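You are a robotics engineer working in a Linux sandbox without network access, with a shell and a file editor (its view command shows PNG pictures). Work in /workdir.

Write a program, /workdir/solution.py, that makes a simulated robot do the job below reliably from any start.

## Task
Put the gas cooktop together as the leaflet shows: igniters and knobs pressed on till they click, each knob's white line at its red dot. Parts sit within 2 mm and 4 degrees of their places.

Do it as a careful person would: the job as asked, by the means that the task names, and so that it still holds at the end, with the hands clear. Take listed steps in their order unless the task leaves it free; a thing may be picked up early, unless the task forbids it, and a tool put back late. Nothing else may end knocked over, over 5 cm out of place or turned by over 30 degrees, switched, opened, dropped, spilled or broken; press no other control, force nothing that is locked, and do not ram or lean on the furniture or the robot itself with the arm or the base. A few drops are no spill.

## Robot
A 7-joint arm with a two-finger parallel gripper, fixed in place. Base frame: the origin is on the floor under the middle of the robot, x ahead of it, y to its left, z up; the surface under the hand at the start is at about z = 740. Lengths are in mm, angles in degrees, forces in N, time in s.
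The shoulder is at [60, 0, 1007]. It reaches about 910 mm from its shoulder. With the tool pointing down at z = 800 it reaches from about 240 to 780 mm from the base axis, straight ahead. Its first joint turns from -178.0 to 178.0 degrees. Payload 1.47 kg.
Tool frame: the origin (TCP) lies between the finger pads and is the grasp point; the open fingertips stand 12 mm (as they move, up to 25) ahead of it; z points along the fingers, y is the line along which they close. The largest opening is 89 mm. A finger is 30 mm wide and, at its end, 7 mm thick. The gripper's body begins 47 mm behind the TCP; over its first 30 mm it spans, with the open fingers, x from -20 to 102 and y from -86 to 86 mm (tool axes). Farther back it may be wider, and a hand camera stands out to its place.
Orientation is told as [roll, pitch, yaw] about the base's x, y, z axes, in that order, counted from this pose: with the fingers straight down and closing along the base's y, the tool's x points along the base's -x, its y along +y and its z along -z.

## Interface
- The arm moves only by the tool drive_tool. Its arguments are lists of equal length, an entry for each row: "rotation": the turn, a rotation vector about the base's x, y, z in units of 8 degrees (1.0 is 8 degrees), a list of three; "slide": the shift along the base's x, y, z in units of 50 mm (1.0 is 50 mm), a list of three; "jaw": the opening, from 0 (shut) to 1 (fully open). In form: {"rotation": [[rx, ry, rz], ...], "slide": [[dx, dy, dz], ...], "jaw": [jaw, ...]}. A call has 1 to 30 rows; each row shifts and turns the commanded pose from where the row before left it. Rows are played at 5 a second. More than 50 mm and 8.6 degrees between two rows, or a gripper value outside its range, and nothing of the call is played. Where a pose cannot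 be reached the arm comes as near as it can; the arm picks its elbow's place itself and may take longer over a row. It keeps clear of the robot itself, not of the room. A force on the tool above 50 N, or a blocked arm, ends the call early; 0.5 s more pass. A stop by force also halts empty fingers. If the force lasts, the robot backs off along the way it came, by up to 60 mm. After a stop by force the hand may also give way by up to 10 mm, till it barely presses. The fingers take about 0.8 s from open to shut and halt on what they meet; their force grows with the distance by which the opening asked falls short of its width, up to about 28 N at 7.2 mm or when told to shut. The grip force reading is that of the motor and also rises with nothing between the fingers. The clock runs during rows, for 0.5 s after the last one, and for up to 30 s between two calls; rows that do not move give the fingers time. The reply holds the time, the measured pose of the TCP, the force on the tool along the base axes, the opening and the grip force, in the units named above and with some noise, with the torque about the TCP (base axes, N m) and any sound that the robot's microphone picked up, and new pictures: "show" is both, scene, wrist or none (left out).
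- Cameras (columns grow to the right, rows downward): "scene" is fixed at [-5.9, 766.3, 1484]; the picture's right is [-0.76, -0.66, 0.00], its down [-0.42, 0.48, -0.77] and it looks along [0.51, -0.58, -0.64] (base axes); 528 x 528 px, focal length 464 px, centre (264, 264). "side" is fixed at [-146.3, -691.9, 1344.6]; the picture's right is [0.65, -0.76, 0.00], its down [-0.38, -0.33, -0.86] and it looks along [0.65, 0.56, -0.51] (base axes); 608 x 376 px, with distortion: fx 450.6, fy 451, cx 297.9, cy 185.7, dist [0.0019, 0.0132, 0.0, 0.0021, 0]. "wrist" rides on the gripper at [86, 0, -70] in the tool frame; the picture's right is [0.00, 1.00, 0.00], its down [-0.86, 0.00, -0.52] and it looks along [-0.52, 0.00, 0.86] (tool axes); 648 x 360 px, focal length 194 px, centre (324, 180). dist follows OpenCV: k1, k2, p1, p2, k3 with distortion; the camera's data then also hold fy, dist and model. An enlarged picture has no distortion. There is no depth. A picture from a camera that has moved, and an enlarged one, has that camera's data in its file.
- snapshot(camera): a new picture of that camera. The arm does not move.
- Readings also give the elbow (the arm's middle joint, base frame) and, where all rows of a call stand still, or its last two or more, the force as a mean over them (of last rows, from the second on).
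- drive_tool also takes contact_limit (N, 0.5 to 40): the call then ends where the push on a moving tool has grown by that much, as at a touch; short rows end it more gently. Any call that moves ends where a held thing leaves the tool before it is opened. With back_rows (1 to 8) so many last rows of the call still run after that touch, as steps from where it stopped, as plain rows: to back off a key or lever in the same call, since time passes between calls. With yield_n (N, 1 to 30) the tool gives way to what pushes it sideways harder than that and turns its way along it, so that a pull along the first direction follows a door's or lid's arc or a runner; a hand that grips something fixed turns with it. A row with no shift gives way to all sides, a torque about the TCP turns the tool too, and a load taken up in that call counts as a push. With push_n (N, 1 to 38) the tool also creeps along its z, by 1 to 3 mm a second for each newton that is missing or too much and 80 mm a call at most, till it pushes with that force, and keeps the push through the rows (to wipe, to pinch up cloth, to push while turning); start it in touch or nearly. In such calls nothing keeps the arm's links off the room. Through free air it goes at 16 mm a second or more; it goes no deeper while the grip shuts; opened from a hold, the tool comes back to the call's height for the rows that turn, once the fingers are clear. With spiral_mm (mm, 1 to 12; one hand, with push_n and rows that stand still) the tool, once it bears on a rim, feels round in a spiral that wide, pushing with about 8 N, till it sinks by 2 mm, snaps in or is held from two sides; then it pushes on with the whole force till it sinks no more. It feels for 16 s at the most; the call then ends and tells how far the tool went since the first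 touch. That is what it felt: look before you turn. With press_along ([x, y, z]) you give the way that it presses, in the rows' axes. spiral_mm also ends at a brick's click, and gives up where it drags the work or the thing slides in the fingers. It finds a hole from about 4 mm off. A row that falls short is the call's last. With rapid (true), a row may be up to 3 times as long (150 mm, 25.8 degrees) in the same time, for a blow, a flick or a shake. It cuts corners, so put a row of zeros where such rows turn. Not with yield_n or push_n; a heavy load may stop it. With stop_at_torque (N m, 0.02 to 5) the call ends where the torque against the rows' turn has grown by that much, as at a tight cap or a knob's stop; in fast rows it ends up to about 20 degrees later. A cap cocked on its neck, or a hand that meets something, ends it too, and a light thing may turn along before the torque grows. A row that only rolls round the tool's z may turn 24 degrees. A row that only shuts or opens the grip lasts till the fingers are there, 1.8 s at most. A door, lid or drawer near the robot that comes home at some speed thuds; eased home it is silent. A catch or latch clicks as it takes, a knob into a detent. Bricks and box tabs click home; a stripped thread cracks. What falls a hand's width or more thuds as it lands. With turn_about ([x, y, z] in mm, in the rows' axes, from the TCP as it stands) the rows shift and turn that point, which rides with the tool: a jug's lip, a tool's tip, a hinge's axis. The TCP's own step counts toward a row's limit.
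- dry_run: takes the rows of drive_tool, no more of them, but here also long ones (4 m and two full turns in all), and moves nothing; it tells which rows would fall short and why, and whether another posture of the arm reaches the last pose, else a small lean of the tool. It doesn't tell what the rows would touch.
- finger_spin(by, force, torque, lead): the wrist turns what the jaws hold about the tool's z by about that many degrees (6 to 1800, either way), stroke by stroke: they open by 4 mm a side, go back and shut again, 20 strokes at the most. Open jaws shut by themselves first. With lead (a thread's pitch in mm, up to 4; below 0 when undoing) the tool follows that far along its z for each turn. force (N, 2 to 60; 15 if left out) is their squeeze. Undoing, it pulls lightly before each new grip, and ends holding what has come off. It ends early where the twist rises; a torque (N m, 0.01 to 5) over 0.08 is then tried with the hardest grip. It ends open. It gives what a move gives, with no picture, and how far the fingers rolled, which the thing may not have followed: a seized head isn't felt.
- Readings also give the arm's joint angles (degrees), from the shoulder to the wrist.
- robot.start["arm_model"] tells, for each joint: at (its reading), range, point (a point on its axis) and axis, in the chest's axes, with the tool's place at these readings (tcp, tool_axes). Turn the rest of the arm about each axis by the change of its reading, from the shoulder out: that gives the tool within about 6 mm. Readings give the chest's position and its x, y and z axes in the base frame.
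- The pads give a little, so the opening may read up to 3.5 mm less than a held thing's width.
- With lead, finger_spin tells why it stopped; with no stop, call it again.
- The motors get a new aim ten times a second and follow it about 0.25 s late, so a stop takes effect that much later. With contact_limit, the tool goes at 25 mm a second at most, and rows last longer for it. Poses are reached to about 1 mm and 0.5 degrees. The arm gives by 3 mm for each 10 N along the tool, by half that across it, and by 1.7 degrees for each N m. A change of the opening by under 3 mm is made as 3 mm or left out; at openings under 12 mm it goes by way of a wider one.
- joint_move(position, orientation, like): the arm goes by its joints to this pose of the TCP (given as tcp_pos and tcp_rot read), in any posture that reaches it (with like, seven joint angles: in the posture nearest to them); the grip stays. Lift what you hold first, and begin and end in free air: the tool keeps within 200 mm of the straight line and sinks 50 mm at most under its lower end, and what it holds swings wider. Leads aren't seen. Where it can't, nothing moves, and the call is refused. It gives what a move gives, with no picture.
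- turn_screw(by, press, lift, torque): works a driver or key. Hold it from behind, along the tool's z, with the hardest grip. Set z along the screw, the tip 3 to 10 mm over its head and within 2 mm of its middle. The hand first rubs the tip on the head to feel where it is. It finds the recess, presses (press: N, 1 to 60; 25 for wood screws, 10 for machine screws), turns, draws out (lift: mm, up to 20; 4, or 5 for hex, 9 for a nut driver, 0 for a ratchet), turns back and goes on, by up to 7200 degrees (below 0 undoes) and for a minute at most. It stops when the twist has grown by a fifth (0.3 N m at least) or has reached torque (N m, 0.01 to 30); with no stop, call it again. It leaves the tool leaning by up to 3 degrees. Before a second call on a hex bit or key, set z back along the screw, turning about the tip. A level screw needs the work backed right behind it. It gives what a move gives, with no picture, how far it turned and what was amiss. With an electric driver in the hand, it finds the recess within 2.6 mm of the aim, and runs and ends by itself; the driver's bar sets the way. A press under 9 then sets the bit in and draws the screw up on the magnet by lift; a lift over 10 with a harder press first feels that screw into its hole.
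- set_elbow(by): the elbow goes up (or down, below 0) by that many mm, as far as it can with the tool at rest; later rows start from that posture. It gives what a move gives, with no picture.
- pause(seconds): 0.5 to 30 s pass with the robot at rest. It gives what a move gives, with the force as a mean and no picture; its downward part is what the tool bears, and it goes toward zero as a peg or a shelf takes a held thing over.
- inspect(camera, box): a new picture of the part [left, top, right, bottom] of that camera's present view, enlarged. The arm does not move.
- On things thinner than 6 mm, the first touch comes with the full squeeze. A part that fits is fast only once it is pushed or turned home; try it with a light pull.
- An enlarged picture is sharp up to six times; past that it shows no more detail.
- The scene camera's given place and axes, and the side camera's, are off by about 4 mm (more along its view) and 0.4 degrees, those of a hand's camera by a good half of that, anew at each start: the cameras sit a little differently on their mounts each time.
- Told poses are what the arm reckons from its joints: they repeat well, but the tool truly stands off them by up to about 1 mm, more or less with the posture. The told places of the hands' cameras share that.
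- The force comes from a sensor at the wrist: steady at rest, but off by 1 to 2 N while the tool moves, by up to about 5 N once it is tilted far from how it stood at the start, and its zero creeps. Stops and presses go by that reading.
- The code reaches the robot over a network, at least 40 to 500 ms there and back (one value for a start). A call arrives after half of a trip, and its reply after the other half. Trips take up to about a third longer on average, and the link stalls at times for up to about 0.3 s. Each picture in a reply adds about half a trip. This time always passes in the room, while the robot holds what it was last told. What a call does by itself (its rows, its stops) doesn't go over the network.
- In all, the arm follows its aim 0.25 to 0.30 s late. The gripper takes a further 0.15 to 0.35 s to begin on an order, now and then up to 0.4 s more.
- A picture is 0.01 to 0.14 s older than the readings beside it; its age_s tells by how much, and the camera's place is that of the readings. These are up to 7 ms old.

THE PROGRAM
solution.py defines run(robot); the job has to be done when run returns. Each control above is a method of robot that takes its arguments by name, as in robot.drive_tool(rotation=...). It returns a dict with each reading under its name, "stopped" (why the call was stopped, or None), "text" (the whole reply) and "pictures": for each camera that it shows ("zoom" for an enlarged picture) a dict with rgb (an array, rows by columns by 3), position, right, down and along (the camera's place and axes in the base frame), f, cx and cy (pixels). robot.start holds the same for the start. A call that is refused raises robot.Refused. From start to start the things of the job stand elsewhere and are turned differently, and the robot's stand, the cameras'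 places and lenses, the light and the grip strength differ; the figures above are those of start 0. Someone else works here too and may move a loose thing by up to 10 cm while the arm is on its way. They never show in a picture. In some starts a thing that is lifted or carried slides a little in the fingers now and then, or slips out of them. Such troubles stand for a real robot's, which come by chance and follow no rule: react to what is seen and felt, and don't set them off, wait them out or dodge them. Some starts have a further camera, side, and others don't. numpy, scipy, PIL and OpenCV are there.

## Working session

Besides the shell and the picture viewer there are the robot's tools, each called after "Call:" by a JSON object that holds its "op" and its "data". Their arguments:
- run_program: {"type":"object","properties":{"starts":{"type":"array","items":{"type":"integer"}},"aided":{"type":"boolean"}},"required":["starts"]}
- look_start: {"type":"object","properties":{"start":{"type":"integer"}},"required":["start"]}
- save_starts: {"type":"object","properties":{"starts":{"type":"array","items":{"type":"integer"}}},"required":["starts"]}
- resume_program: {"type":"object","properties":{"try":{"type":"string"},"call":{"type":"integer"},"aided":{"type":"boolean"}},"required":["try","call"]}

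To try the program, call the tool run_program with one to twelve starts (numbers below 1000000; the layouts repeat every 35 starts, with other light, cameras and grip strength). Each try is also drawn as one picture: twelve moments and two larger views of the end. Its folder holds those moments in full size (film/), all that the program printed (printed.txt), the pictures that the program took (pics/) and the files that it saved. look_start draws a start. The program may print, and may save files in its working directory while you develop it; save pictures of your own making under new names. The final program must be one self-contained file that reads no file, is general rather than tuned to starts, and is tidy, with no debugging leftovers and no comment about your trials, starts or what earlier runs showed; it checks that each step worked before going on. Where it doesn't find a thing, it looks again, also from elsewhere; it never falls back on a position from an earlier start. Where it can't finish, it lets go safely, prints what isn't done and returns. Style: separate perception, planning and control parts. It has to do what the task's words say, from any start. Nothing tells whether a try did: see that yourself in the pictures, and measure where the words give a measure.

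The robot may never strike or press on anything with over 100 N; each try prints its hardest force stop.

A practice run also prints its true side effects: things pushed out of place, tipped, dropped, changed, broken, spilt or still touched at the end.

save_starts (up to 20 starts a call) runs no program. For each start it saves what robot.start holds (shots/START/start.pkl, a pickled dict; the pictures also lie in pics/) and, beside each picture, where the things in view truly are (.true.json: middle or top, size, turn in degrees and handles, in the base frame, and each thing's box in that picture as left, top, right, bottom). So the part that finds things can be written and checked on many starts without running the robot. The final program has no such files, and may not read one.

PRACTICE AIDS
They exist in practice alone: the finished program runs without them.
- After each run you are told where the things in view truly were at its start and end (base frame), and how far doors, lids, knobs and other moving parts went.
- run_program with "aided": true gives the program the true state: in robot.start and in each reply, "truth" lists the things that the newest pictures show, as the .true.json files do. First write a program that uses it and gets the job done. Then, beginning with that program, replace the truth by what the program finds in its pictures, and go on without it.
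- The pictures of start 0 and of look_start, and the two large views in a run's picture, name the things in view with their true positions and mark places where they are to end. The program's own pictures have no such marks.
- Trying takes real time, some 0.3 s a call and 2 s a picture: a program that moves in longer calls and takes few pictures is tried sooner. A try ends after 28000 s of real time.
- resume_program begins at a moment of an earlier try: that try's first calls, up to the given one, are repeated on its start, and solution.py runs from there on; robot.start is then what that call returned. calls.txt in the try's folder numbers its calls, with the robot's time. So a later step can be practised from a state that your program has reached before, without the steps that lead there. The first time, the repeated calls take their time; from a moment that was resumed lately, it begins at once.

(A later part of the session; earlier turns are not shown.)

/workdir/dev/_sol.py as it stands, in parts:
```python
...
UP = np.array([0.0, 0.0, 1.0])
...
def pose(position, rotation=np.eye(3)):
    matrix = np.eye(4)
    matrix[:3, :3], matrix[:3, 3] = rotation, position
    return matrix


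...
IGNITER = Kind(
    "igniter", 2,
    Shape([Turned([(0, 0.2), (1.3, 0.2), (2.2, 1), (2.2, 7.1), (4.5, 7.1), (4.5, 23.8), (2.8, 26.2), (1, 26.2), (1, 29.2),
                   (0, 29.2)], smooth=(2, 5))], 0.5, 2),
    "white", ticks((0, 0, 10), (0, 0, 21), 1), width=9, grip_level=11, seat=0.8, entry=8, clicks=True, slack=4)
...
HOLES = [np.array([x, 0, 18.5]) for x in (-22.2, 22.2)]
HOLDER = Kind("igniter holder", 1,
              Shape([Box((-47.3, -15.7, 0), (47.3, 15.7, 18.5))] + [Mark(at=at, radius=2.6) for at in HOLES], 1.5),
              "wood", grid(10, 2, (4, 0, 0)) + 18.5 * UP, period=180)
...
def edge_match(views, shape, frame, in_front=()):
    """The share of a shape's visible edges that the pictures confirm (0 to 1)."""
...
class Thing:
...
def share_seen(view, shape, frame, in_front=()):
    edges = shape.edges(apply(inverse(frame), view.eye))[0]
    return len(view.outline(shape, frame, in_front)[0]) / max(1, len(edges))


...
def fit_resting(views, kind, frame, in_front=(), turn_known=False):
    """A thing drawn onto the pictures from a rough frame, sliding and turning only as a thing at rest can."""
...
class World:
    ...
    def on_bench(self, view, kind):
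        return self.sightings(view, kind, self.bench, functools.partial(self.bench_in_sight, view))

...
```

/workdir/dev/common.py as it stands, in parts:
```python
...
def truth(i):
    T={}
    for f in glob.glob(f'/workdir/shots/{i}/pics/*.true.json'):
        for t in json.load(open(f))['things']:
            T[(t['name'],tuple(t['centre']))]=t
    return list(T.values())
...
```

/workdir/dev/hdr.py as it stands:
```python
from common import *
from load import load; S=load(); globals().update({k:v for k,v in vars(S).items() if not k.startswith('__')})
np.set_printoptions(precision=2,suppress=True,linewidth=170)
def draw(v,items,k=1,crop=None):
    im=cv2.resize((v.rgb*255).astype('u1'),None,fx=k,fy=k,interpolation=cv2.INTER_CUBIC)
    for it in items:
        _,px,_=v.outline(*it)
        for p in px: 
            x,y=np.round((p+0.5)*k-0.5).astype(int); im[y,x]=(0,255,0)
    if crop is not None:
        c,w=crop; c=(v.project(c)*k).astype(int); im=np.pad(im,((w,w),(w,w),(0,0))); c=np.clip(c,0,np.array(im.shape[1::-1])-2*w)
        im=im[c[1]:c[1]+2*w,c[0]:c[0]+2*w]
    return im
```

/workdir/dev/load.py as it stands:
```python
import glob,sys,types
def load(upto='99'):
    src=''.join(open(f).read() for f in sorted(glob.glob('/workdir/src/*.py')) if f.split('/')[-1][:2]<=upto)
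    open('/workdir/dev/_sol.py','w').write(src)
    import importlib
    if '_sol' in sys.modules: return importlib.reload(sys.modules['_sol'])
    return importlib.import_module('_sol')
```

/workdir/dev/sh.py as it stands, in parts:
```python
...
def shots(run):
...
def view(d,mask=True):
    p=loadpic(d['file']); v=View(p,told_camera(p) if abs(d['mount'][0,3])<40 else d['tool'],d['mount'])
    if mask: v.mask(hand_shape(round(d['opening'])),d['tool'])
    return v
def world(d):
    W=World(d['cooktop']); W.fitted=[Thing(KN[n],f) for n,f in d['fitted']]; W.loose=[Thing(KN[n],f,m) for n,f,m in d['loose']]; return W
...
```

```bash
cd /workdir; cat src/60_arm.py src/70_looking.py
```

```text
# ----------------------------------------------------------------------------
# Control: the arm, its fingers and its camera
# ----------------------------------------------------------------------------

class Setback(Exception):
    """A step did not go as planned; it may be tried again."""


class Slipped(Setback):
    """The held thing left the fingers."""


class Hopeless(Exception):
    """A step cannot be done."""


class Arm:
    """`tool` is the measured pose of the tool and `aim` the commanded one, around which it settles."""

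    ROWS_PER_CALL = 30

    def __init__(self, robot):
        self.robot = robot
        self.kinematics = Kinematics(robot.start)
        self.sounds, self.slip, self.least_opening = "", None, 0.0
        self.note(robot.start)
        self.aim, self.jaw = self.tool, self.opening
        self.weigh()
        self.mount = inverse(self.tool) @ told_camera(robot.start["pictures"]["wrist"])
        self.lens = View(robot.start["pictures"]["wrist"], np.eye(4), self.mount)

    def note(self, reply):
        rotation = Rotation.from_euler("xyz", reply["tcp_rot"], degrees=True).as_matrix() @ FINGERS_DOWN
        self.tool = pose(reply["tcp_pos"], rotation)
        self.opening, self.squeeze = reply["gripper_width"], reply["gripper_force"]
        self.force = np.array(reply["contact_force"], float)
        self.joints = np.array(reply["joint angles"], float)
        self.stopped, self.rested = reply["stopped"] or "", False
        self.sounds += str(reply.get("heard", ""))
        #DBG extra(reply)
        #DBG if self.stopped and 'as was asked' not in self.stopped: say('    STOP',self.stopped)
        if self.least_opening and ("left the tool" in self.stopped or self.opening < self.least_opening):
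            self.aim, self.slip, self.least_opening = self.tool, self.tool, 0.0
            raise Slipped("it slipped out of the fingers")

    @property
    def hand(self):
        return hand_shape(round(self.opening))

    def play(self, poses, **options):
        """Drive through poses, one a row. Tells whether all of them were played."""
        for first in range(0, len(poses), self.ROWS_PER_CALL):
            line = [self.aim] + poses[first:first + self.ROWS_PER_CALL]
            rows = np.array([change_between(a, b) for a, b in zip(line, line[1:])])
            self.note(self.robot.drive_tool(slide=(rows[:, :3] / 50).tolist(), rotation=(rows[:, 3:] / 8).tolist(),
                                            jaw=[self.jaw / WIDEST_OPENING] * len(rows), **options))
            if "on the row's line" in self.stopped:
                way = unit(line[-1][:3, 3] - line[0][:3, 3])
                self.aim = shifted(line[0], way * (way @ (self.tool[:3, 3] - line[0][:3, 3])))
                return False
            self.aim = line[-1]
            miss = change_between(self.tool, self.aim)
            if self.stopped or max(np.linalg.norm(miss[:3]), np.linalg.norm(miss[3:])) > 3 + 0.8 * np.linalg.norm(self.force):
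                #DBG say('    SHORT',np.round(miss,1),self.joints,self.force)
                self.aim = self.tool
                return False
        return True

    def follow(self, poses):
        if not self.play(poses):
            raise Setback("the arm did not get where it was sent")

    def glide(self, target, step=12.0):
        self.follow(paced([self.aim, target], step))

    def touch(self, target, limit=3.0, step=0.8):
        """Creep towards a pose. Tells whether something was met on the way."""
        change = change_between(self.aim, target)
        count = max(1, math.ceil(np.linalg.norm(change[:3]) / step))
        return not self.play([moved(self.aim, change * (i + 1) / count) for i in range(count)], contact_limit=limit)

    @property
    def clicked(self):
        return "snap" in self.sounds or "click" in self.sounds

    @property
    def push(self):
        """The force on the tool since it was last weighed."""
        return self.force - self.weight

    def weigh(self):
        self.weight = self.force

    def press(self, force, depth):
        """Push straight down, giving way sideways, till it clicks, bears that force or has sunk that deep."""
        floor = self.tool[2, 3] - depth
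        for _ in range(25):
            if self.clicked or self.push[2] > force - 1 or self.tool[2, 3] < floor:
                return
            sideways = self.push * [1, 1, 0]
            step = unit(sideways) * np.clip(0.3 * (np.linalg.norm(sideways) - 0.7), 0, 1.5)
            step -= np.clip(0.35 * (force - self.push[2]), 1, 3.5) * UP
            self.follow([shifted(self.aim, step / 2), shifted(self.aim, step)])
            #DBG say('   push',np.round(self.tool[:3,3],1),round(self.aim[2,3]-self.tool[2,3],1),self.push,self.sounds)

    def rub(self, radius):
        """Bear lightly on what was met and go once round a circle. Tells whether the tool sank in."""
        centre, height = pose(np.r_[self.aim[:2, 3], self.tool[2, 3] - 2.5], self.aim[:3, :3]), self.tool[2, 3]
        for angles in np.split(np.arange(0, 360, 30), 2):
            self.follow([shifted(centre, radius * towards(angle)) for angle in angles])
            #DBG say('   rub',radius,np.round((self.tool-centre)[:2,3],1),round(self.tool[2,3]-height,1),self.push)
            if self.tool[2, 3] < height - 1.3:
                self.follow([pose(self.tool[:3, 3], self.aim[:3, :3])])
                return True
        self.follow([centre])
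        return False

    def rise(self, height):
        self.play(paced([self.aim, shifted(self.aim, height * UP)], 12))

    def relax(self):
        """Take back the push, so that the hand stays where it is when it lets go."""
        if self.tool[2, 3] - self.aim[2, 3] > 1.5:
            self.glide(pose(self.tool[:3, 3] - 0.7 * UP, self.aim[:3, :3]), 4)

    def rest(self, seconds=0.5):
        self.note(self.robot.pause(seconds=seconds))
        self.rested = True

    def set_jaw(self, opening):
        self.jaw = float(np.clip(opening, 0, WIDEST_OPENING))
        self.play([self.aim] * 4)

    def go_by_joints(self, target, like=None):
        """Go to a pose, in the plain posture unless another is given. Tells whether there was a way."""
        like = self.kinematics.joints(target) if like is None else like
        if like is None:
            return False
        angles = Rotation.from_matrix(target[:3, :3] @ FINGERS_DOWN).as_euler("xyz", degrees=True)
        try:
            reply = self.robot.joint_move(position=target[:3, 3].tolist(), orientation=angles.tolist(), like=like.tolist())
        except self.robot.Refused:
            #DBG say('    REFUSED',self.joints,like,target[:3,3])
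            return False
        self.note(reply)
        self.aim = self.tool if self.stopped else target
        return True

    def straighten(self):
        """Rows let the elbow wander: bring it back to the plain posture, in steps that barely move the tool."""
        start, plain = self.joints, self.kinematics.joints(self.aim)
        if plain is None or np.abs(plain - start).max() < 20:
            return
        first, middle, last = (self.kinematics.forward(joints)[0][:3, 3] for joints in np.linspace(start, plain, 3))
        steps = math.ceil(math.sqrt(np.linalg.norm(middle - (first + last) / 2) / 4 + 0.1))
        #DBG say('    straighten',start,steps)
        for step in range(1, steps + 1):
            self.go_by_joints(self.aim, start + (plain - start) * step / steps)

    def eye_pose(self, eye, point, camera_side):
        """The tool's pose that has the camera at `eye` with `point` in clear view, above the fingers."""
        ahead = (point - eye) @ towards(camera_side)
        squint = math.degrees(math.acos(self.mount[2, 2]))
        rotation = hand_down(camera_side, math.degrees(math.atan2(ahead, eye[2] - point[2])) + squint - 12)
        return pose(eye - rotation @ self.mount[:3, 3], rotation)

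    def look(self, point=None, zoom=1.0):
        """A picture from the hand's camera, enlarged around a point, with the hand masked out."""
        if not self.rested:
            self.rest()
        if zoom <= 1:
            reply = self.robot.snapshot(camera="wrist")
        else:
            self.lens.remount(self.tool @ self.mount)
            size = np.round(self.lens.size / min(zoom, 6))
            corner = np.clip(np.round(self.lens.project(point) - size / 2), 0, self.lens.size - size)
            reply = self.robot.inspect(camera="wrist", box=np.r_[corner, corner + size].astype(int).tolist())
        view = View(reply["pictures"]["wrist" if zoom <= 1 else "zoom"], self.tool, self.mount)
        view.mask(self.hand, self.tool)
        #DBG keep(self,view)
        return view


# ----------------------------------------------------------------------------
# Control: looking around
# ----------------------------------------------------------------------------

def locate_cooktop(arm):
    """Look around from high up until the cooktop shows; gives its frame."""
    kinematics, height = arm.kinematics, BENCH_HEIGHT_GUESS + COOKTOP_HEIGHT
    ahead, views = kinematics.azimuth(arm.tool[:3, 3]), []
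    for turns in ((-35, 0, 35), (70, 105), (-70, -105)):
        for side in ahead + np.array(turns):
            point = kinematics.shoulder * [1, 1, 0] + 500 * towards(side) + height * UP
            target = arm.eye_pose(point - 60 * towards(side) + 480 * UP, point, side)
            if abs(wrap(side)) < 160 and arm.go_by_joints(target):
                views.append(arm.look(point, 2))
        for rise in (0, -20, 20, -40, 40):
            frame, score = find_cooktop(views[-3:], height + rise)
            if score > 0.7:
                return fit(views[-3:], FITTINGS, frame, (0, 1, 2, 5), (3, 2, 1.5))
    raise Setback("the cooktop is not to be seen")


def measure_cooktop(arm, cooktop):
    """Feel how high the plate is, then find the camera's mount and the cooktop's frame together."""
    spot, yaw = apply(cooktop, FREE_SPOTS[1]), yaw_of(cooktop)
    above = pose(spot + 110 * UP, hand_down(yaw))
    arm.set_jaw(14)
    if not arm.go_by_joints(shifted(above, 50 * UP)):
        raise Setback("the cooktop is out of reach")
    arm.glide(shifted(above, (fingertip(14) - 95) * UP), 25)
    if not arm.touch(shifted(arm.aim, -35 * UP)):
        raise Setback("the plate is not where it was seen")
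    arm.rest()
    cooktop = shifted(cooktop, (arm.tool[2, 3] - fingertip(arm.opening) - cooktop[2, 3]) * UP)
    arm.glide(above, 25)
    views = []
    for roll in (-105, -35, 35, 105):
        rolled = pose(above[:3, 3], hand_down(yaw + roll))
        if not arm.go_by_joints(rolled):
            arm.glide(rolled)
        views.append(arm.look())
    arm.mount, cooktop, miss = calibrate(views, cooktop, arm.mount)
    #DBG say('CAL',arm.mount[:3,3],cooktop[:3,3],yaw_of(cooktop),miss)
    arm.glide(shifted(arm.aim, 80 * UP), 25)
    return cooktop


class Scout:
    """Moves the hand among the things and looks at them, to keep the world up to date."""

    def __init__(self, arm, world):
        self.arm, self.world, self.kinematics = arm, world, arm.kinematics
        self.load = None
        self.leads = {kind: [] for kind in KINDS}

    @property
    def skin(self):
        """The points that ride with the tool."""
        arm = self.arm
        skins = [hand_shape(round(opening)).skin[::3] for opening in (arm.opening, max(arm.jaw, arm.opening))]
        return np.concatenate(skins + ([apply(self.load.frame, self.load.kind.shape.skin)] if self.load else []))

    def travel(self, target):
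        arm, room = self.arm, Room(self.kinematics, self.world, 12 if self.load else 25)
        *legs, descent = plan_route(room, arm.aim, target, self.skin, 24 if self.load else 42)
        for leg in legs:
            arm.follow(leg)
            arm.straighten()
        arm.follow(descent)

    def survey(self, aside=0.0):
        """Look over the whole bench; `aside` shifts the camera, for a fresh angle."""
        arm, yaw = self.arm, yaw_of(self.world.cooktop)
        bench = upright(self.kinematics.shoulder * [1, 1, 0] + self.world.bench * UP, yaw)
        left = [(720, 420, 520), (540, 450, 470), (370, 400, 380)]
        tiles = left + [(370, 0, 370)] + [(x, -y, eye) for x, y, eye in left[::-1]]
        self.travel(pose(apply(bench, (400, 100, 380)), hand_down(yaw)))
        views = []
        for x, y, eye in tiles:
            point = apply(bench, (x, y, 0))
            target = arm.eye_pose(apply(bench, (eye, 0.9 * y + aside, 500)), point, yaw)
            if not arm.go_by_joints(target):
                self.travel(target)
            views.append(arm.look(point, 3))
        self.world.update(views)
        #DBG say('SURVEY',len(self.world.loose),[(t.kind.name,round(t.match,2)) for t in self.world.loose if t.match<0.75])

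    def view_from_above(self, point, height, zoom, slant=np.zeros(3)):
        """Look down at a point; `slant` is how far aside the camera stands for each mm of its height."""
        arm, outward = self.arm, self.kinematics.azimuth(point)
        arm.jaw = arm.jaw if self.load else WIDEST_OPENING
        room, skin, best = Room(self.kinematics, self.world, 40), self.skin, (np.inf, None)
        options = [(abs(roll) / 60 + back / 40 + 8 * (1 - scale), roll, back, scale) for roll in (0, -45, 45, -90, 90)
                   for back in (0, 50, 100, 150, 200) for scale in (1, 0.75)]
        for cost, roll, back, scale in sorted(options):
            if cost < best[0]:
                eye = point + scale * height * (UP + slant) - back * towards(outward)
                target = arm.eye_pose(eye, point, outward + roll)
                target = shifted(target, max(0, room.lift(target, skin)) * UP)
                cost += min(self.kinematics.strain(target), 100) + room.trouble(target, skin)
                best = min(best, (cost, target), key=lambda option: option[0])
        self.travel(best[1])
        return arm.look(point, zoom)

    def slant_past_plate(self, point, radius):
        """The slant from which the plate's edge hides nothing within a radius of a point on the bench."""
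        if self.world.floor_under(point) > self.world.bench:
            return np.zeros(3)
        return np.clip((radius - self.world.beyond_plate(point)) / 28, 0, 0.7) * self.world.away_from_plate(point)

    def view_pair(self, kind, point, height, slant):
        """Two views of a point from either side of a slant."""
        aside = 0.22 * towards(90 + (heading(slant) if slant.any() else self.kinematics.azimuth(point)))
        height += 70 * (kind is SUPPORT)
        return [self.view_from_above(point, height, 1.7, slant + side * aside) for side in (1, -1)]

    def zoom_on(self, thing):
        distance = np.linalg.norm(thing.middle - apply(self.arm.tool, self.arm.mount[:3, 3]))
        return self.arm.look(thing.middle, max(1.01, 0.85 * distance / (thing.kind.shape.radius + 15)))

    def lose(self, thing):
        """Note that a part is somewhere near where it was thought to be."""
        for things in (self.world.loose, self.world.fitted):
            if thing in things:
                things.remove(thing)
        middle = thing.middle
        self.leads[thing.kind].append(shifted(thing.frame, min(0, self.world.floor_under(middle) + 50 - middle[2]) * UP))

    def clearly_seen(self, view, thing):
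        whole = share_seen(view, *thing.body, [(PLATE, self.world.cooktop)])
        return whole > (0.9 if self.world.beyond_plate(thing.middle) > thing.kind.shape.radius else 0.7)

    def follow_lead(self, kind, frame):
        """Search around a frame for a part that was moved, dropped or misplaced; gives it, or None."""
        world, point = self.world, apply(frame, kind.shape.middle)
        on_bench = np.r_[point[:2], world.bench]
        point = np.r_[point[:2], world.floor_under(point)]
        searches = [(point, 250, np.zeros(3)), (point, 380, np.zeros(3))]
        if abs(world.beyond_plate(point)) < 110:
            edge = on_bench - world.beyond_plate(point) * world.away_from_plate(point)
            searches.insert(1, (edge, 230, self.slant_past_plate(edge, OVERHANG)))
        found = None
        while searches:
            point, height, slant = searches.pop(0)
            views = self.view_pair(kind, point, height, slant)
            self.refit(views)
            thing = world.find_stray(views, kind, point, [frame])
            #DBG say('  lead',kind.name,np.round(apply(inverse(world.cooktop),point)),height,thing and (np.round(apply(inverse(world.cooktop),thing.middle),1),round(lean_of(thing.frame)),round(thing.match,2)))
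            if thing and not found and not (height < 300 and all(self.clearly_seen(view, thing) for view in views)):
                frame = thing.frame
                searches = [(thing.middle, 230, self.slant_past_plate(thing.middle, kind.shape.radius))]
            elif thing:
                searches = []
            found = thing or found
        if found:
            world.loose = [other for other in world.loose if other.kind is not kind or not found.overlaps(other)] + [found]
        return found

    def revisit(self, thing):
        """A fresh, near sighting of a loose part, which may no longer be where it was seen."""
        world, kind = self.world, thing.kind
        if world.floor_under(thing.middle) == world.bench and (thing.lies or lean_of(thing.frame) < 1):
            slant = self.slant_past_plate(thing.middle, kind.shape.radius)
            view = self.view_from_above(thing.middle, *((330, 1.8) if kind is SUPPORT else (250, 2)), slant)
            before = list(world.loose)
            world.update([view])
            seen = [other for other in world.loose if other.kind is kind and other not in before
                    and flat_distance(other.middle, thing.middle) < 20 and self.clearly_seen(view, other)]
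            if seen:
                return max(seen, key=lambda other: other.match)
            world.loose = [other for other in world.loose if other.kind is not kind or other in before
                           or any(flat_distance(other.middle, old.middle) < 20 for old in before if old is not thing)]
        self.lose(thing)
        return self.follow_lead(kind, self.leads[kind].pop())

    def find(self, kind):
        """A loose part of a kind, freshly seen from close by."""
        for aside in (None, 100, -100):
            if aside is not None:
                self.survey(aside)
            while self.leads[kind]:
                if thing := self.follow_lead(kind, self.leads[kind].pop()):
                    return thing
            for _ in range(kind.count + 2):
                known = [thing for thing in self.world.loose if thing.kind is kind]
                if known and (thing := self.revisit(max(known, key=lambda thing: thing.match))):
                    return thing
        raise Hopeless("it is not to be seen")

    def refit(self, views):
        """Correct the cooktop's frame by near pictures. Tells whether they show it."""
        world = self.world
        frame, match, shown = refit_cooktop(views, world.cooktop, [thing.body for thing in world.fitted])
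        #DBG say('  cooktop',round(match,2),shown,np.round(change_between(world.cooktop,frame)[[0,1,2,5]],1))
        if match > 0.5 and shown > 150 * len(views):
            world.move_cooktop(frame)
            return True
        return False

    def sight_cooktop(self):
        """Make sure of the cooktop from where the hand is, or else seek it from higher up."""
        arm, world = self.arm, self.world

        def unloaded(view):
            if self.load:
                view.mask(self.load.kind.shape, view.tool @ self.load.frame)
            return view

        if self.refit([unloaded(arm.look())]):
            return True
        views = [unloaded(self.view_from_above(apply(world.cooktop, at), 280, 1.5)) for at in BURNERS.values()]
        frame, score = find_cooktop(views, world.cooktop[2, 3])
        #DBG say('  refind',score,change_between(world.cooktop,frame))
        if score > 0.5 and abs(wrap(yaw_of(frame) - yaw_of(world.cooktop))) < 45:
            world.move_cooktop(frame)
        self.refit(views)
        return False

    def sight_load(self):
        """Correct the held part's pose in the hand by a picture."""
        arm, kind = self.arm, self.load.kind
        held = Thing(kind, arm.tool @ self.load.frame)
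        view = self.zoom_on(held)
        view.masked[:] = 0
        seen = fit_held(view, kind, held.frame, arm.hand)
        if seen.match < 0.4:
            raise Setback("it does not show in the fingers")
        self.load.frame = inverse(arm.tool) @ seen.frame

    def confirm(self, thing):
        """Whether a picture from where the hand is shows a part where it is thought to be."""
        seen = fit_resting([self.zoom_on(thing)], thing.kind, thing.frame, self.world.screens(thing), turn_known=True)
        #DBG say('  check',round(seen.match,2),np.round(change_between(thing.frame,seen.frame)[[0,1,5]],1))
        return seen.match > 0.55 and is_at(seen, thing.frame)

    def inspect_work(self):
        """Look over the fitted parts that show; one that is not in its place counts as lost."""
        world = self.world
        for at in (*BURNERS.values(), np.mean(list(STEMS.values()), 0)):
            point = apply(world.cooktop, at)
            view = self.view_from_above(point, 260, 2)
            self.refit([view])
            for thing in [thing for thing in world.fitted if flat_distance(thing.middle, point) < 70]:
                screens = world.screens(thing)
                if share_seen(view, *thing.body, screens) > 0.4:
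                    seen = fit_resting([view], thing.kind, thing.frame, screens, turn_known=True)
                    #DBG say('  final',thing.kind.name,round(share_seen(view,*thing.body,screens),2),round(seen.match,2),np.round(change_between(thing.frame,seen.frame)[[0,1,5]],1))
```

```bash
cd /workdir; cat src/72_job.py; cat dev/sh.py dev/o.sh dev/common.py
```

```text
# ----------------------------------------------------------------------------
# Control: handling the parts
# ----------------------------------------------------------------------------

class Fitter(Scout):
    """Takes the parts and fits them to the cooktop."""

    ATTEMPTS = 9

    def __init__(self, arm, world):
        super().__init__(arm, world)
        self.planner = Planner(arm.kinematics, world)

    def approach(self, thing, handling):
        """Come near a loose part and look once more. Gives the tool's pose for the grip."""
        self.arm.jaw = max(handling.opening, 14)
        self.travel(shifted(handling.tool, 55 * handling.back))
        thing.frame, screens = handling.start, self.world.screens(thing)
        view = self.zoom_on(thing)
        if share_seen(view, *thing.body, screens) > 0.5:
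            seen = fit_resting([view], thing.kind, thing.frame, screens, turn_known=True)
            #DBG say('  again',round(seen.match,2),np.round(change_between(thing.frame,seen.frame)[[0,1,5]],1))
            if seen.match < 0.65 * thing.match:
                self.lose(thing)
                raise Setback("it has been moved")
            thing.frame = seen.frame
        return thing.frame @ handling.grip.tool

    def close_on(self, thing, handling, tool):
        """Go down to a part and shut the fingers on it. Tells whether they hold it."""
        arm, kind, width, back = self.arm, thing.kind, handling.grip.width, handling.back
        arm.jaw = handling.opening
        arm.glide(shifted(tool, 32 * back))
        met = arm.touch(shifted(tool, 5 * back), 3, 2) or arm.touch(shifted(tool, -3 * thing.lies * back))
        #DBG say('  down',met,np.round(change_between(tool,arm.tool)[:3],1))
        if met and (arm.tool - tool)[:3, 3] @ back > 2.5:
            return False
        arm.set_jaw(width - kind.squash if kind.squash else 0)
        #DBG say('  shut',arm.opening,arm.squeeze)
        if kind.squash:
            return arm.opening > width - kind.squash + 0.5
        return (6 if thing.lies else width - 4) < arm.opening < width + 2

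    def take(self, thing, handling):
        """Grip a loose part as planned, and bring it out into the open."""
        arm, grip = self.arm, handling.grip
        #DBG say(' take',thing.kind.name,np.round(apply(inverse(self.world.cooktop),thing.middle)),f'm {thing.match:.2f} cost {handling.cost:.1f} open {handling.opening:.0f} w {grip.width:.0f} at',np.round(grip.tool[:3,3]),'lean',round(180-lean_of(handling.tool)),'roll',round(self.kinematics.roll(handling.tool)),round(self.kinematics.roll(handling.goal@grip.tool)))
        tool = self.approach(thing, handling)
        if not self.close_on(thing, handling, tool):
            arm.set_jaw(handling.opening)
            arm.glide(shifted(tool, 55 * handling.back))
            self.planner.shunned.append(tool)
            self.lose(thing)
            raise Setback("the fingers did not get hold of it")
        self.world.loose.remove(thing)
        self.load = Thing(thing.kind, held_frame(thing, grip, arm.tool, arm.opening))
        arm.least_opening = 4 if thing.lies else arm.opening - 4
        way = self.planner.way_out(arm.aim, self.skin, handling.back)
        if not way and not thing.lies and lean_of(thing.frame) > 4:
            way = [shifted(arm.aim, 20 * unit(thing.frame[:3, 2] + UP))]
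        arm.follow(paced([arm.aim, *way], 5) if way else [])
        #DBG inject(self)

    def holding_at(self, frame):
        """The tool's pose that has the held part in a frame."""
        if not self.load.kind.period and not is_lying(frame):
            frame = frame @ upright((0, 0, 0), -yaw_of(inverse(self.arm.aim @ self.load.frame) @ frame))
        return frame @ inverse(self.load.frame)

    def let_go(self):
        arm = self.arm
        thing = Thing(self.load.kind, arm.tool @ self.load.frame)
        self.load, arm.least_opening = None, 0.0
        arm.relax()
        arm.set_jaw(max(arm.opening + 7, 15))
        arm.rise(55)
        return thing

    def park(self):
        """Set the held part down in a free place. Gives it, if it is then seen to lie there."""
        arm, world, kind = self.arm, self.world, self.load.kind
        places = self.planner.parking_places(Thing(kind, arm.tool @ self.load.frame))
        grip = Grip(inverse(self.load.frame), arm.opening)
        place = self.planner.stand(grip, places, (3,), self.planner.obstacles(places, None))[2] if places else None
        if place is None:
            held = arm.aim @ self.load.frame
            spot = places[0][:3, 3] if places else apply(world.cooktop, FREE_SPOTS[1])
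            place = pose(spot, held[:3, :3])
            place[2, 3] += world.floor_under(spot) - apply(place @ grip.tool, self.skin)[:, 2].min()
        self.travel(shifted(place @ grip.tool, 12 * UP))
        arm.touch(shifted(arm.aim, -20 * UP))
        thing = self.let_go()
        if world.floor_under(thing.middle) > world.bench:
            self.refit([arm.look()])
        seen = world.levelled([self.zoom_on(thing)], Thing(kind, thing.frame, 0.0))
        #DBG say('  parked',round(seen.match,2),np.round(change_between(thing.frame,seen.frame)[:3],1))
        if seen.match < 0.72:
            self.lose(thing)
            return None
        world.loose.append(seen)
        return seen

    def lower(self, goal):
        """Aim the held part at its place and lower it till it rests. Gives the tool's height at which it is seated."""
        arm, kind = self.arm, self.load.kind
        self.sight_load()
        seated = self.holding_at(self.world.cooktop @ goal)
        gap, level = kind.entry - kind.seat, seated[2, 3]
        arm.follow(paced([arm.aim, shifted(seated, (gap + 7) * UP), shifted(seated, (gap + 2.5) * UP)], 3))
        arm.weigh()
        lag = (arm.aim - arm.tool)[:3, 3] * [1, 1, 0]
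        if np.linalg.norm(lag) > 0.7:
            arm.follow([shifted(arm.aim, (lag - UP) / 2)])
        radii = [1.8, 2.6, 3.6]
        while True:
            met = arm.touch(shifted(arm.aim, (level - kind.sag - 3 - arm.aim[2, 3]) * UP), 4, 1)
            #DBG say('  put',met,np.round(change_between(seated,arm.tool)[:3],1))
            if arm.tool[2, 3] < level + kind.slack or not radii:
                return level
            while radii and not arm.rub(radii.pop(0)):
                pass

    def put(self, goal):
        """Set the held part into its place, given in the cooktop's frame, and press it home if it clicks."""
        arm, kind = self.arm, self.load.kind
        hover = kind.entry - kind.seat + 7
        for _ in range(3):
            self.travel(shifted(self.world.cooktop @ goal @ inverse(self.load.frame), hover * UP))
            if not self.sight_cooktop():
                continue
            arm.sounds = ""
            level = self.lower(goal)
            seated = arm.tool[2, 3] < level + kind.slack
            if seated and kind.clicks:
                arm.press(47, arm.tool[2, 3] - level + 5)
                #DBG say('  pressed',round(arm.tool[2,3]-level,1),np.round(arm.push),arm.sounds)
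            if arm.clicked if kind.clicks else seated:
                return
            arm.glide(shifted(arm.aim, (level + hover - arm.aim[2, 3]) * UP), 5)
        self.planner.shunned.append(arm.aim)
        raise Setback("it does not go into its place")

    def make_room(self, thing):
        """Move a neighbour of a hemmed-in part out of the way."""
        other = self.planner.in_the_way(thing)
        other = other and self.revisit(other)
        if handling := other and self.planner.parking(other):
            self.take(other, handling)
            self.park()
        else:
            thing.match /= 2

    def fit_part(self, kind, goal):
        """One go at finding a part, fitting it and seeing that it sits right."""
        world, planner = self.world, self.planner
        if self.load:
            self.park()
        thing = self.find(kind)
        if not kind.clicks and is_at(thing, world.cooktop @ goal):
            world.loose.remove(thing)
            world.fitted.append(Thing(kind, world.cooktop @ goal))
            return
        handling = planner.fitting(thing, world.cooktop @ goal)
        if handling is None:
            if not (handling := planner.parking(thing)):
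                self.make_room(thing)
                raise Setback("there was no room to grip it")
            self.take(thing, handling)
            thing = self.park()
            if not (handling := thing and planner.fitting(thing, world.cooktop @ goal)):
                raise Setback("it does not lie as it was laid")
        goal = inverse(world.cooktop) @ handling.goal
        self.take(thing, handling)
        self.put(goal)
        self.let_go()
        thing = Thing(kind, world.cooktop @ goal)
        world.fitted.append(thing)
        if not self.confirm(thing) and not kind.clicks:
            self.lose(thing)
            raise Setback("it does not look right")

    def install(self, kind, at):
        """Fit a part, with a new go after each setback."""
        for _ in range(self.ATTEMPTS):
            try:
                return self.fit_part(kind, pose(at + kind.seat * UP))
            except Setback as trouble:
                print(f"{kind.name}: {trouble}")
                #DBG say('SETBACK',kind.name,trouble)
                self.recover()
        raise Hopeless("it could not be fitted")

    def recover(self):
        """Get the hand up into free air, and note where a part that has left it may lie."""
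        arm = self.arm
        with contextlib.suppress(Slipped):
            if arm.tool[2, 3] < self.world.cooktop[2, 3] + 90:
                arm.rise(45)
            arm.straighten()
        if self.load and not arm.least_opening:
            #DBG say('  fell at',np.round(apply(inverse(self.world.cooktop),apply(arm.slip @ self.load.frame,(0,0,0)))),arm.sounds[-12:])
            self.lose(Thing(self.load.kind, arm.slip @ self.load.frame))
            self.load = None

    def stand_clear(self):
        """Set down what is still held, and take the hand away."""
        for _ in range(3):
            try:
                if self.load:
                    self.park()
                return self.travel(pose(apply(self.world.cooktop, (-120, 0, 220)), hand_down(yaw_of(self.world.cooktop))))
            except Setback:
                self.recover()


# ----------------------------------------------------------------------------
# The job
# ----------------------------------------------------------------------------

STEPS = ([(IGNITER, at) for at in SOCKETS.values()]
         + [(parts[size], at) for parts in (BASES, CROWNS, CAPS) for size, at in BURNERS.items()]
         + [(kind, at) for kind in (SEAL, COLLAR, KNOB) for at in STEMS.values()]
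         + [(SUPPORT, at) for at in BURNERS.values()])


def steps_left(world):
    return [(kind, at) for kind, at in STEPS
            if not any(thing.kind is kind and flat_distance(thing.middle, apply(world.cooktop, at)) < 10
                       for thing in world.fitted)]


def run(robot):
    arm = Arm(robot)
    world = World(measure_cooktop(arm, locate_cooktop(arm)))
    fitter = Fitter(arm, world)
    try:
        fitter.survey()
        for kind, at in steps_left(world):
            fitter.install(kind, at)
        fitter.inspect_work()
    except (Hopeless, Setback) as trouble:
        print(f"Stopped: {trouble}")
    fitter.stand_clear()
    left = steps_left(world)
    print("Not fitted: " + ", ".join(kind.name for kind, _ in left) if left else "The cooktop is put together.")
from hdr import *
import os,sys
KN={k.name:k for k in KINDS}
def shots(run):
    path=glob.glob(f'/workdir/runs/{run}*')[0]
    L=pickle.load(open(path+'/shots.pkl','rb'))
    fs=[f for f in sorted(glob.glob(path+'/pics/*.png')) if not os.path.basename(f).startswith('000')]
    fs=fs[len(fs)-len(L):] if len(fs)>=len(L) else fs
    out={}
    for f,d in zip(fs,L):
        d['file']=f; out[d['call']]=d
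    return out
def view(d,mask=True):
    p=loadpic(d['file']); v=View(p,told_camera(p) if abs(d['mount'][0,3])<40 else d['tool'],d['mount'])
    if mask: v.mask(hand_shape(round(d['opening'])),d['tool'])
    return v
def world(d):
    W=World(d['cooktop']); W.fitted=[Thing(KN[n],f) for n,f in d['fitted']]; W.loose=[Thing(KN[n],f,m) for n,f,m in d['loose']]; return W
def overlay(d,after=None,k=1):
    v=view(d,False); items=[]; e=after or d
    if e['cooktop'] is not None:
        items=[b for b in world(e).bodies() if b[0] is not LEAFLET]
    if e['load']: items.append((KN[e['load'][0]].shape,d['tool']@e['load'][1]))
    im=draw(v,items,k); cv2.putText(im,f"{d['call']} {d['tag']}",(4,14),0,0.45,(255,255,0),1); return im
if __name__=='__main__':
    S_=shots(sys.argv[1])
    if len(sys.argv)==2:
        print(' | '.join(f"{c} {d['tag']}" for c,d in S_.items()))
    else:
        cs=list(S_); ims=[]
        for a in sys.argv[2:]:
            raw=a.endswith('r'); nxt=a.endswith('n'); c=int(a.rstrip('rn')); d=S_[c]
            ims.append((view(d).rgb*255).astype('u1') if raw else overlay(d,S_[cs[cs.index(c)+1]] if nxt else None))
        sheet(ims,2,'/tmp/a.png')
#!/bin/bash
# usage: o.sh run from to [width]
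awk -v a=${2:-0} -v b=${3:-99999} '$1>=a && $1<=b' /workdir/runs/$1*/out.txt | grep -v -e straighten -e '  push' | sed 's/  */ /g; s/\[ /[/g; s/ \]/]/g; s/-0\.\([] ]\)/0\1/g; s/\([0-9]\)\.\([] ]\)/\1\2/g' | cut -c1-${4:-130}
import json,glob,pickle
import numpy as np, cv2
from PIL import Image
def start(i): return pickle.load(open(f'/workdir/shots/{i}/start.pkl','rb'))
def truth(i):
    T={}
    for f in glob.glob(f'/workdir/shots/{i}/pics/*.true.json'):
        for t in json.load(open(f))['things']:
            T[(t['name'],tuple(t['centre']))]=t
    return list(T.values())
def loadpic(path):
    p=json.load(open(path.replace('.png','.json')))
    for k in ('position','right','down','along'): p[k]=np.array(p[k])
    p['rgb']=np.array(Image.open(path).convert('RGB'))
    return p
def proj(p,P):
    d=np.asarray(P,float)-p['position']
    z=d@p['along']
    return np.stack([p['cx']+p['f']*(d@p['right'])/z, p['cy']+p.get('fy',p['f'])*(d@p['down'])/z],-1),z
def ortho(p,x0,x1,y0,y1,z,res):
    xs=np.arange(x1,x0,-res); ys=np.arange(y1,y0,-res)
    X,Y=np.meshgrid(xs,ys,indexing='ij')
    uv,zz=proj(p,np.stack([X,Y,np.full_like(X,z)],-1))
    uv[zz<=0]=-10
    return cv2.remap(p['rgb'],(uv[...,0]-.5).astype('f4'),(uv[...,1]-.5).astype('f4'),cv2.INTER_CUBIC)
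def sheet(ims,cols,path):
    h=max(i.shape[0] for i in ims); w=max(i.shape[1] for i in ims)
    rows=(len(ims)+cols-1)//cols
    W=np.zeros((rows*h,cols*w,3),np.uint8)
    for k,i in enumerate(ims):
        if i.ndim==2: i=np.dstack([i]*3)
        W[k//cols*h:k//cols*h+i.shape[0],k%cols*w:k%cols*w+i.shape[1]]=i
    Image.fromarray(W).save(path)
```

```bash
cd /workdir; dev/o.sh 018_start10 0 200 150 | head -40; cd dev; export OMP_NUM_THREADS=1 OPENBLAS_NUM_THREADS=1; python sh.py 018_start10 | cut -c1-900; cat hdr.py; cat x3.py | head -30
```

```text
 27 CAL [85.13 1.18 -67.39] [570.42 41.89 778.54] 0.0892318767273777 0.07655300363332083
 51 SURVEY 16 [('igniter', 0.65)]
 71 cooktop 0.94 531 [0.1 0.6 0.4 0]
 71 stray [([-200.0, 90.0, -12.0], 2, 0.71, False), ([-194.0, 263.0, -35.0], 90, 0.42, False)]
 71 stray [([-221.0, 144.0, -17.0], 90, 0.69, False), ([-221.0, 144.0, -8.0], 90, 0.57, True), ([-220.0, 149.0, 5.0], 91, 0.53, False)]
 71 lead igniter [-200 89 -40] 250 (array([-221.9, 147.7, -35.1]), 90, 0.53)
 74 take burner knob [-222 154 -26] m 0.92 cost 0.3 open 23 w 11 at [0 0 41] lean 0 roll 70 11
 79 again 0.9 [-0.2 -0.1 -0.3]
 82 down False [0.5 -0.2 1.2]
 83 shut 12.0 27.5
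 90 parked 0.9 [-0.2 0.1 0]
 90 SETBACK igniter there was no room to grip it
107 cooktop 0.94 540 [-0.1 -0.1 -0.2 -0.1]
107 stray [([-200.0, 90.0, -13.0], 2, 0.76, False), ([-225.0, 319.0, -36.0], 90, 0.69, False), ([-198.0, 253.0, -35.0], 90, 0.0, False)]
107 stray [([-197.0, 32.0, -46.0], 90, 0.66, False), ([-192.0, 30.0, -26.0], 93, 0.52, False), ([-285.0, 79.0, -19.0], 91, 0.42, False)]
107 lead igniter [-200 90 -39] 250 None
120 cooktop 0.88 1488 [0.4 -0.3 -0.6 0]
120 stray [([-200.0, 90.0, -13.0], 1, 0.82, False)]
120 stray [([-154.0, 109.0, 6.0], 92, 0.49, False), ([-196.0, 39.0, -13.0], 87, 0.44, False), ([-192.0, 37.0, -28.0], 89, 0.43, False)]
120 lead igniter [-145 90 -39] 230 None
131 cooktop 0.92 2068 [-0.1 -0.2 0.1 0]
131 stray [([-200.0, 90.0, -11.0], 2, 0.68, False), ([-192.0, 254.0, -35.0], 90, 0.39, False), ([-191.0, 245.0, -35.0], 90, 0.0, False)]
131 stray [([-199.0, 28.0, -40.0], 90, 0.71, False), ([-193.0, 31.0, -26.0], 91, 0.69, False), ([-201.0, 27.0, -27.0], 91, 0.64, False)]
131 lead igniter [-200 90 -39] 380 (array([-199.3, 89 , -16.5]), 90, 0.52)
140 cooktop 0.94 588 [-0.4 0.3 0.8 0]
140 stray [([-199.0, 89.0, -16.0], 91, 0.46, True), ([-194.0, 262.0, -35.0], 90, 0.0, False)]
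140 stray [([-180.0, 195.0, 26.0], 88, 0.54, False), ([-208.0, 45.0, -28.0], 90, 0.52, False), ([-190.0, 30.0, -25.0], 90, 0.43, False)]
140 lead igniter [-199 89 -17] 230 None
140 take igniter [-199 89 -17] m 0.52 cost 30.1 open 40 w 28 at [23 13 9] lean 8 roll -24 -34
143 again 0.17 [8.5 -32.7 -179.6]
143 SETBACK igniter it has been moved
155 cooktop 0.94 534 [0.1 0.1 -0.5 0]
155 stray [([-224.0, 319.0, -35.0], 90, 0.54, False), ([-199.0, 89.0, -17.0], 91, 0.46, True), ([-193.0, 271.0, -35.0], 90, 0.43, False)]
155 stray [([-192.0, 30.0, -26.0], 92, 0.55, False), ([-284.0, 80.0, -15.0], 89, 0.45, False), ([-199.0, 84.0, -13.0], 90, 0.44, True)]
155 lead igniter [-199 89 -39] 250 None
168 cooktop 0.88 1480 [0.1 0.2 0 0.1]
168 stray [([-200.0, 90.0, -16.0], 92, 0.33, True)]
168 stray [([-74.0, 38.0, -0.0], 89, 0.58, True), ([-125.0, 192.0, -31.0], 90, 0.49, False), ([-155.0, 182.0, 9.0], 91, 0.46, False)]
168 lead igniter [-145 89 -39] 230 (array([-74.5, 37.6, -0.1]), 89, 0.58)
175 cooktop 0.92 3233 [-0.1 -0.4 0 -0.1]
3 locate_cooktop<run | 6 locate_cooktop<run | 9 locate_cooktop<run | 18 measure_cooktop<run | 21 measure_cooktop<run | 24 measure_cooktop<run | 27 measure_cooktop<run | 33 survey<run | 36 survey<run | 39 survey<run | 42 survey<run | 45 survey<run | 48 survey<run | 51 survey<run | 58 view_from_above<revisit | 65 view_from_above<view_pair | 71 view_from_above<view_pair | 74 view_from_above<revisit | 79 zoom_on<approach | 90 zoom_on<park | 95 view_from_above<revisit | 101 view_from_above<view_pair | 107 view_from_above<view_pair | 115 view_from_above<view_pair | 120 view_from_above<view_pair | 126 view_from_above<view_pair | 131 view_from_above<view_pair | 134 view_from_above<view_pair | 140 view_from_above<view_pair | 143 zoom_on<approach | 149 view_from_above<view_pair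 | 155 view_from_above<view_pair | 163 view_from_above<view_pair | 168 view_from_above<view_pair | 172 view_from_above<vie
from common import *
from load import load; S=load(); globals().update({k:v for k,v in vars(S).items() if not k.startswith('__')})
np.set_printoptions(precision=2,suppress=True,linewidth=170)
def draw(v,items,k=1,crop=None):
    im=cv2.resize((v.rgb*255).astype('u1'),None,fx=k,fy=k,interpolation=cv2.INTER_CUBIC)
    for it in items:
        _,px,_=v.outline(*it)
        for p in px: 
            x,y=np.round((p+0.5)*k-0.5).astype(int); im[y,x]=(0,255,0)
    if crop is not None:
        c,w=crop; c=(v.project(c)*k).astype(int); im=np.pad(im,((w,w),(w,w),(0,0))); c=np.clip(c,0,np.array(im.shape[1::-1])-2*w)
        im=im[c[1]:c[1]+2*w,c[0]:c[0]+2*w]
    return im

def run(robot):
    robot = Counted(robot)
    arm = Arm(robot)
    world = World(measure_cooktop(arm, locate_cooktop(arm)))
    w = Worker(arm, world); w.survey()
    C = world.cooktop; yaw = yaw_of(C)
    for eye, point in (((-250, -340, 110), (-140, -245, -25)), ((-270, 250, 100), (-140, 150, -25)), ((0, 400, 120), (0, 245, -25))):
        eye, point = apply(C, eye), apply(C, point)
        for side in (heading(eye - point), yaw + np.sign(wrap(heading(eye - point) - yaw)) * 110):
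            t = arm.eye_pose(eye, point, side)
            if arm.kinematics.strain(t) < 20:
                t = shifted(t, max(0, Room(arm.kinematics, world, 15).lift(t, w.skin)) * UP)
                w.travel(t); arm.look(point, 3); break
    real = arm.set_jaw
    for at, last in zip(STEMS.values(), LASTS):
        def set_jaw(o):
            if abs(o - 25.2) < 0.01:
                for a in (25.4, 25, 24.6, 24.2, 23.6, 23, 22, last):
                    real(30); real(a); arm.rest(); say('ask', a, arm.opening, arm.squeeze)
            else: real(o)
        arm.set_jaw = set_jaw
        try: w.install(SEAL, at)
        except Setback as e: say('SETBACK', e); w.load = None
LASTS = (24.2, 23)
```

```bash
cd /workdir/dev; export OMP_NUM_THREADS=1 OPENBLAS_NUM_THREADS=1; python sh.py 018_start10 58r 58 65r 71r; cat load.py data.py | head -60
```

```text
import glob,sys,types
def load(upto='99'):
    src=''.join(open(f).read() for f in sorted(glob.glob('/workdir/src/*.py')) if f.split('/')[-1][:2]<=upto)
    open('/workdir/dev/_sol.py','w').write(src)
    import importlib
    if '_sol' in sys.modules: return importlib.reload(sys.modules['_sol'])
    return importlib.import_module('_sol')
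from hdr import *
import os
def rundata(path):
    LOG,C=pickle.load(open(path+'/log.pkl','rb'))
    fs=[f for f in sorted(glob.glob(path+'/pics/*.png')) if not os.path.basename(f).startswith('000')]
    assert len(fs)==len(LOG),(len(fs),len(LOG))
    out=[]
    for f,(tag,tool,w,mount) in zip(fs,LOG):
        p=loadpic(f); v=View(p,told_camera(p),mount); v.mask(hand_shape(round(w)),tool); v.tag=tag; v.tool=tool; v.file=f; out.append(v)
    return out,C
def u8(v,m=True): 
    im=(v.rgb*255).astype('u1')
    if m: 
        e=cv2.Canny((v.masked*255).astype('u1'),50,100)>0; im[e]=(255,0,255)
    return im
```

View /tmp/a.png

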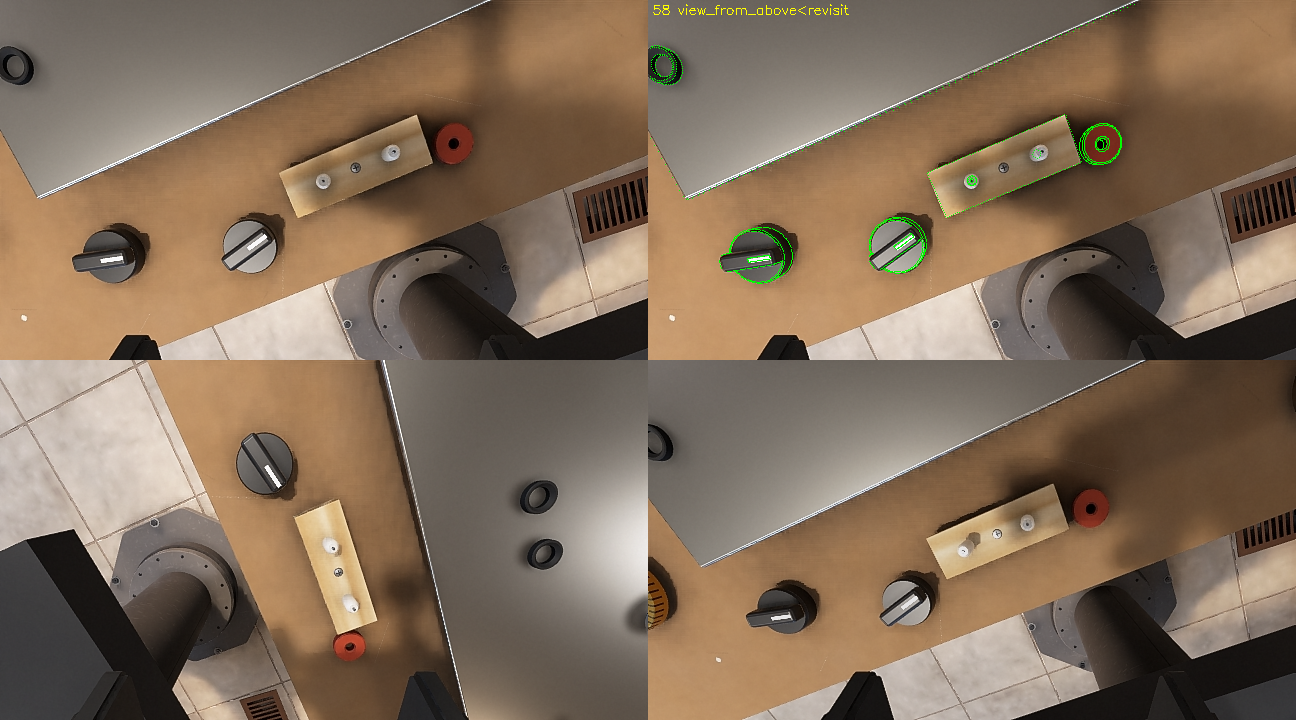

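```bash
cd /workdir/dev; export OMP_NUM_THREADS=1 OPENBLAS_NUM_THREADS=1; cat > t1.py <<'E'
from sh import *
S_=shots('018_start10')
for c in (58,65,71,95,101,107):
    d=S_[c]; v=view(d); W=world(d)
    H=[t for t in W.loose if t.kind is HOLDER]
    hs=W.on_bench(v,HOLDER)
    print(c,[(np.round(t.middle,1),round(t.match,2)) for t in H],[(np.round(t.middle,1),round(t.match,2)) for t in hs])
    h=hs[0] if hs else H[0]
    for hole in HOLES:
        t=Thing(IGNITER,h.frame@pose(hole-7*UP))
        f=fit_resting([v],IGNITER,t.frame,[h.body])
        print('   ',round(share_seen(v,*t.body),2),round(f.match,2),round(edge_match([v],IGNITER.shape,f.frame,[h.body]),2),np.round((f.frame-t.frame)[:2,3],1))
E
python t1.py; python - <<'E'
from common import *
for i in (5,8,10,19,22,26):
    print(i,[(t['centre'],t.get('size')) for t in truth(i) if 'igniter' in t['name']])
E
```

```text
58 [(array([370.4, 108.9, 748.6]), 0.89)] [(array([370.4, 109.4, 748.6]), 0.89)]
    1.0 0.79 0.79 [-0.1 -0.4]
    1.0 0.0 0.39 [0.  0.2]
65 [(array([370.4, 109.4, 748.6]), 0.89)] [(array([370.3, 109.9, 748.6]), 0.88)]
    1.0 0.85 0.85 [ 0.  -1.1]
    1.0 0.84 0.84 [ 0.2 -0.3]
71 [(array([370.4, 109.4, 748.6]), 0.89)] [(array([370.4, 109.6, 748.6]), 0.93)]
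    1.0 0.73 0.73 [-0.2 -0.1]
    1.0 0.66 0.66 [0.1 0.2]
95 [(array([370.7, 109.9, 748.6]), 0.9)] [(array([370.4, 109.8, 749. ]), 0.9)]
    1.0 0.82 0.82 [-0.1 -0.4]
    1.0 0.35 0.35 [0.1 0.2]
101 [(array([370.4, 109.7, 748.6]), 0.9)] [(array([370.1, 110.2, 749. ]), 0.88)]
    1.0 0.83 0.83 [ 0.1 -0.9]
    1.0 0.85 0.85 [ 0.2 -0.5]
107 [(array([370.4, 109.7, 748.6]), 0.9)] [(array([370.5, 109.3, 749. ]), 0.92)]
    1.0 0.72 0.72 [-0.1 -0. ]
    1.0 0.67 0.67 [0.1 0.2]
5 [([220.0, 265.0, 744.0], [9.0, 9.0, 29.0]), ([200.0, 323.0, 765.0], [9.0, 9.0, 29.0])]
8 [([242.0, 192.0, 744.0], [9.0, 9.0, 29.0]), ([271.0, 252.0, 765.0], [9.0, 9.0, 29.0])]
10 [([370.0, 132.0, 765.0], [9.0, 9.0, 29.0]), ([370.0, 87.0, 765.0], [9.0, 9.0, 29.0])]
19 [([239.0, 284.0, 765.0], [9.0, 9.0, 29.0]), ([210.0, 243.0, 744.0], [9.0, 9.0, 29.0])]
22 [([320.0, 22.0, 744.0], [9.0, 9.0, 29.0]), ([370.0, -13.0, 765.0], [9.0, 9.0, 29.0])]
26 [([370.0, 32.0, 765.0], [9.0, 9.0, 29.0]), ([334.0, -39.0, 744.0], [9.0, 9.0, 29.0])]
```

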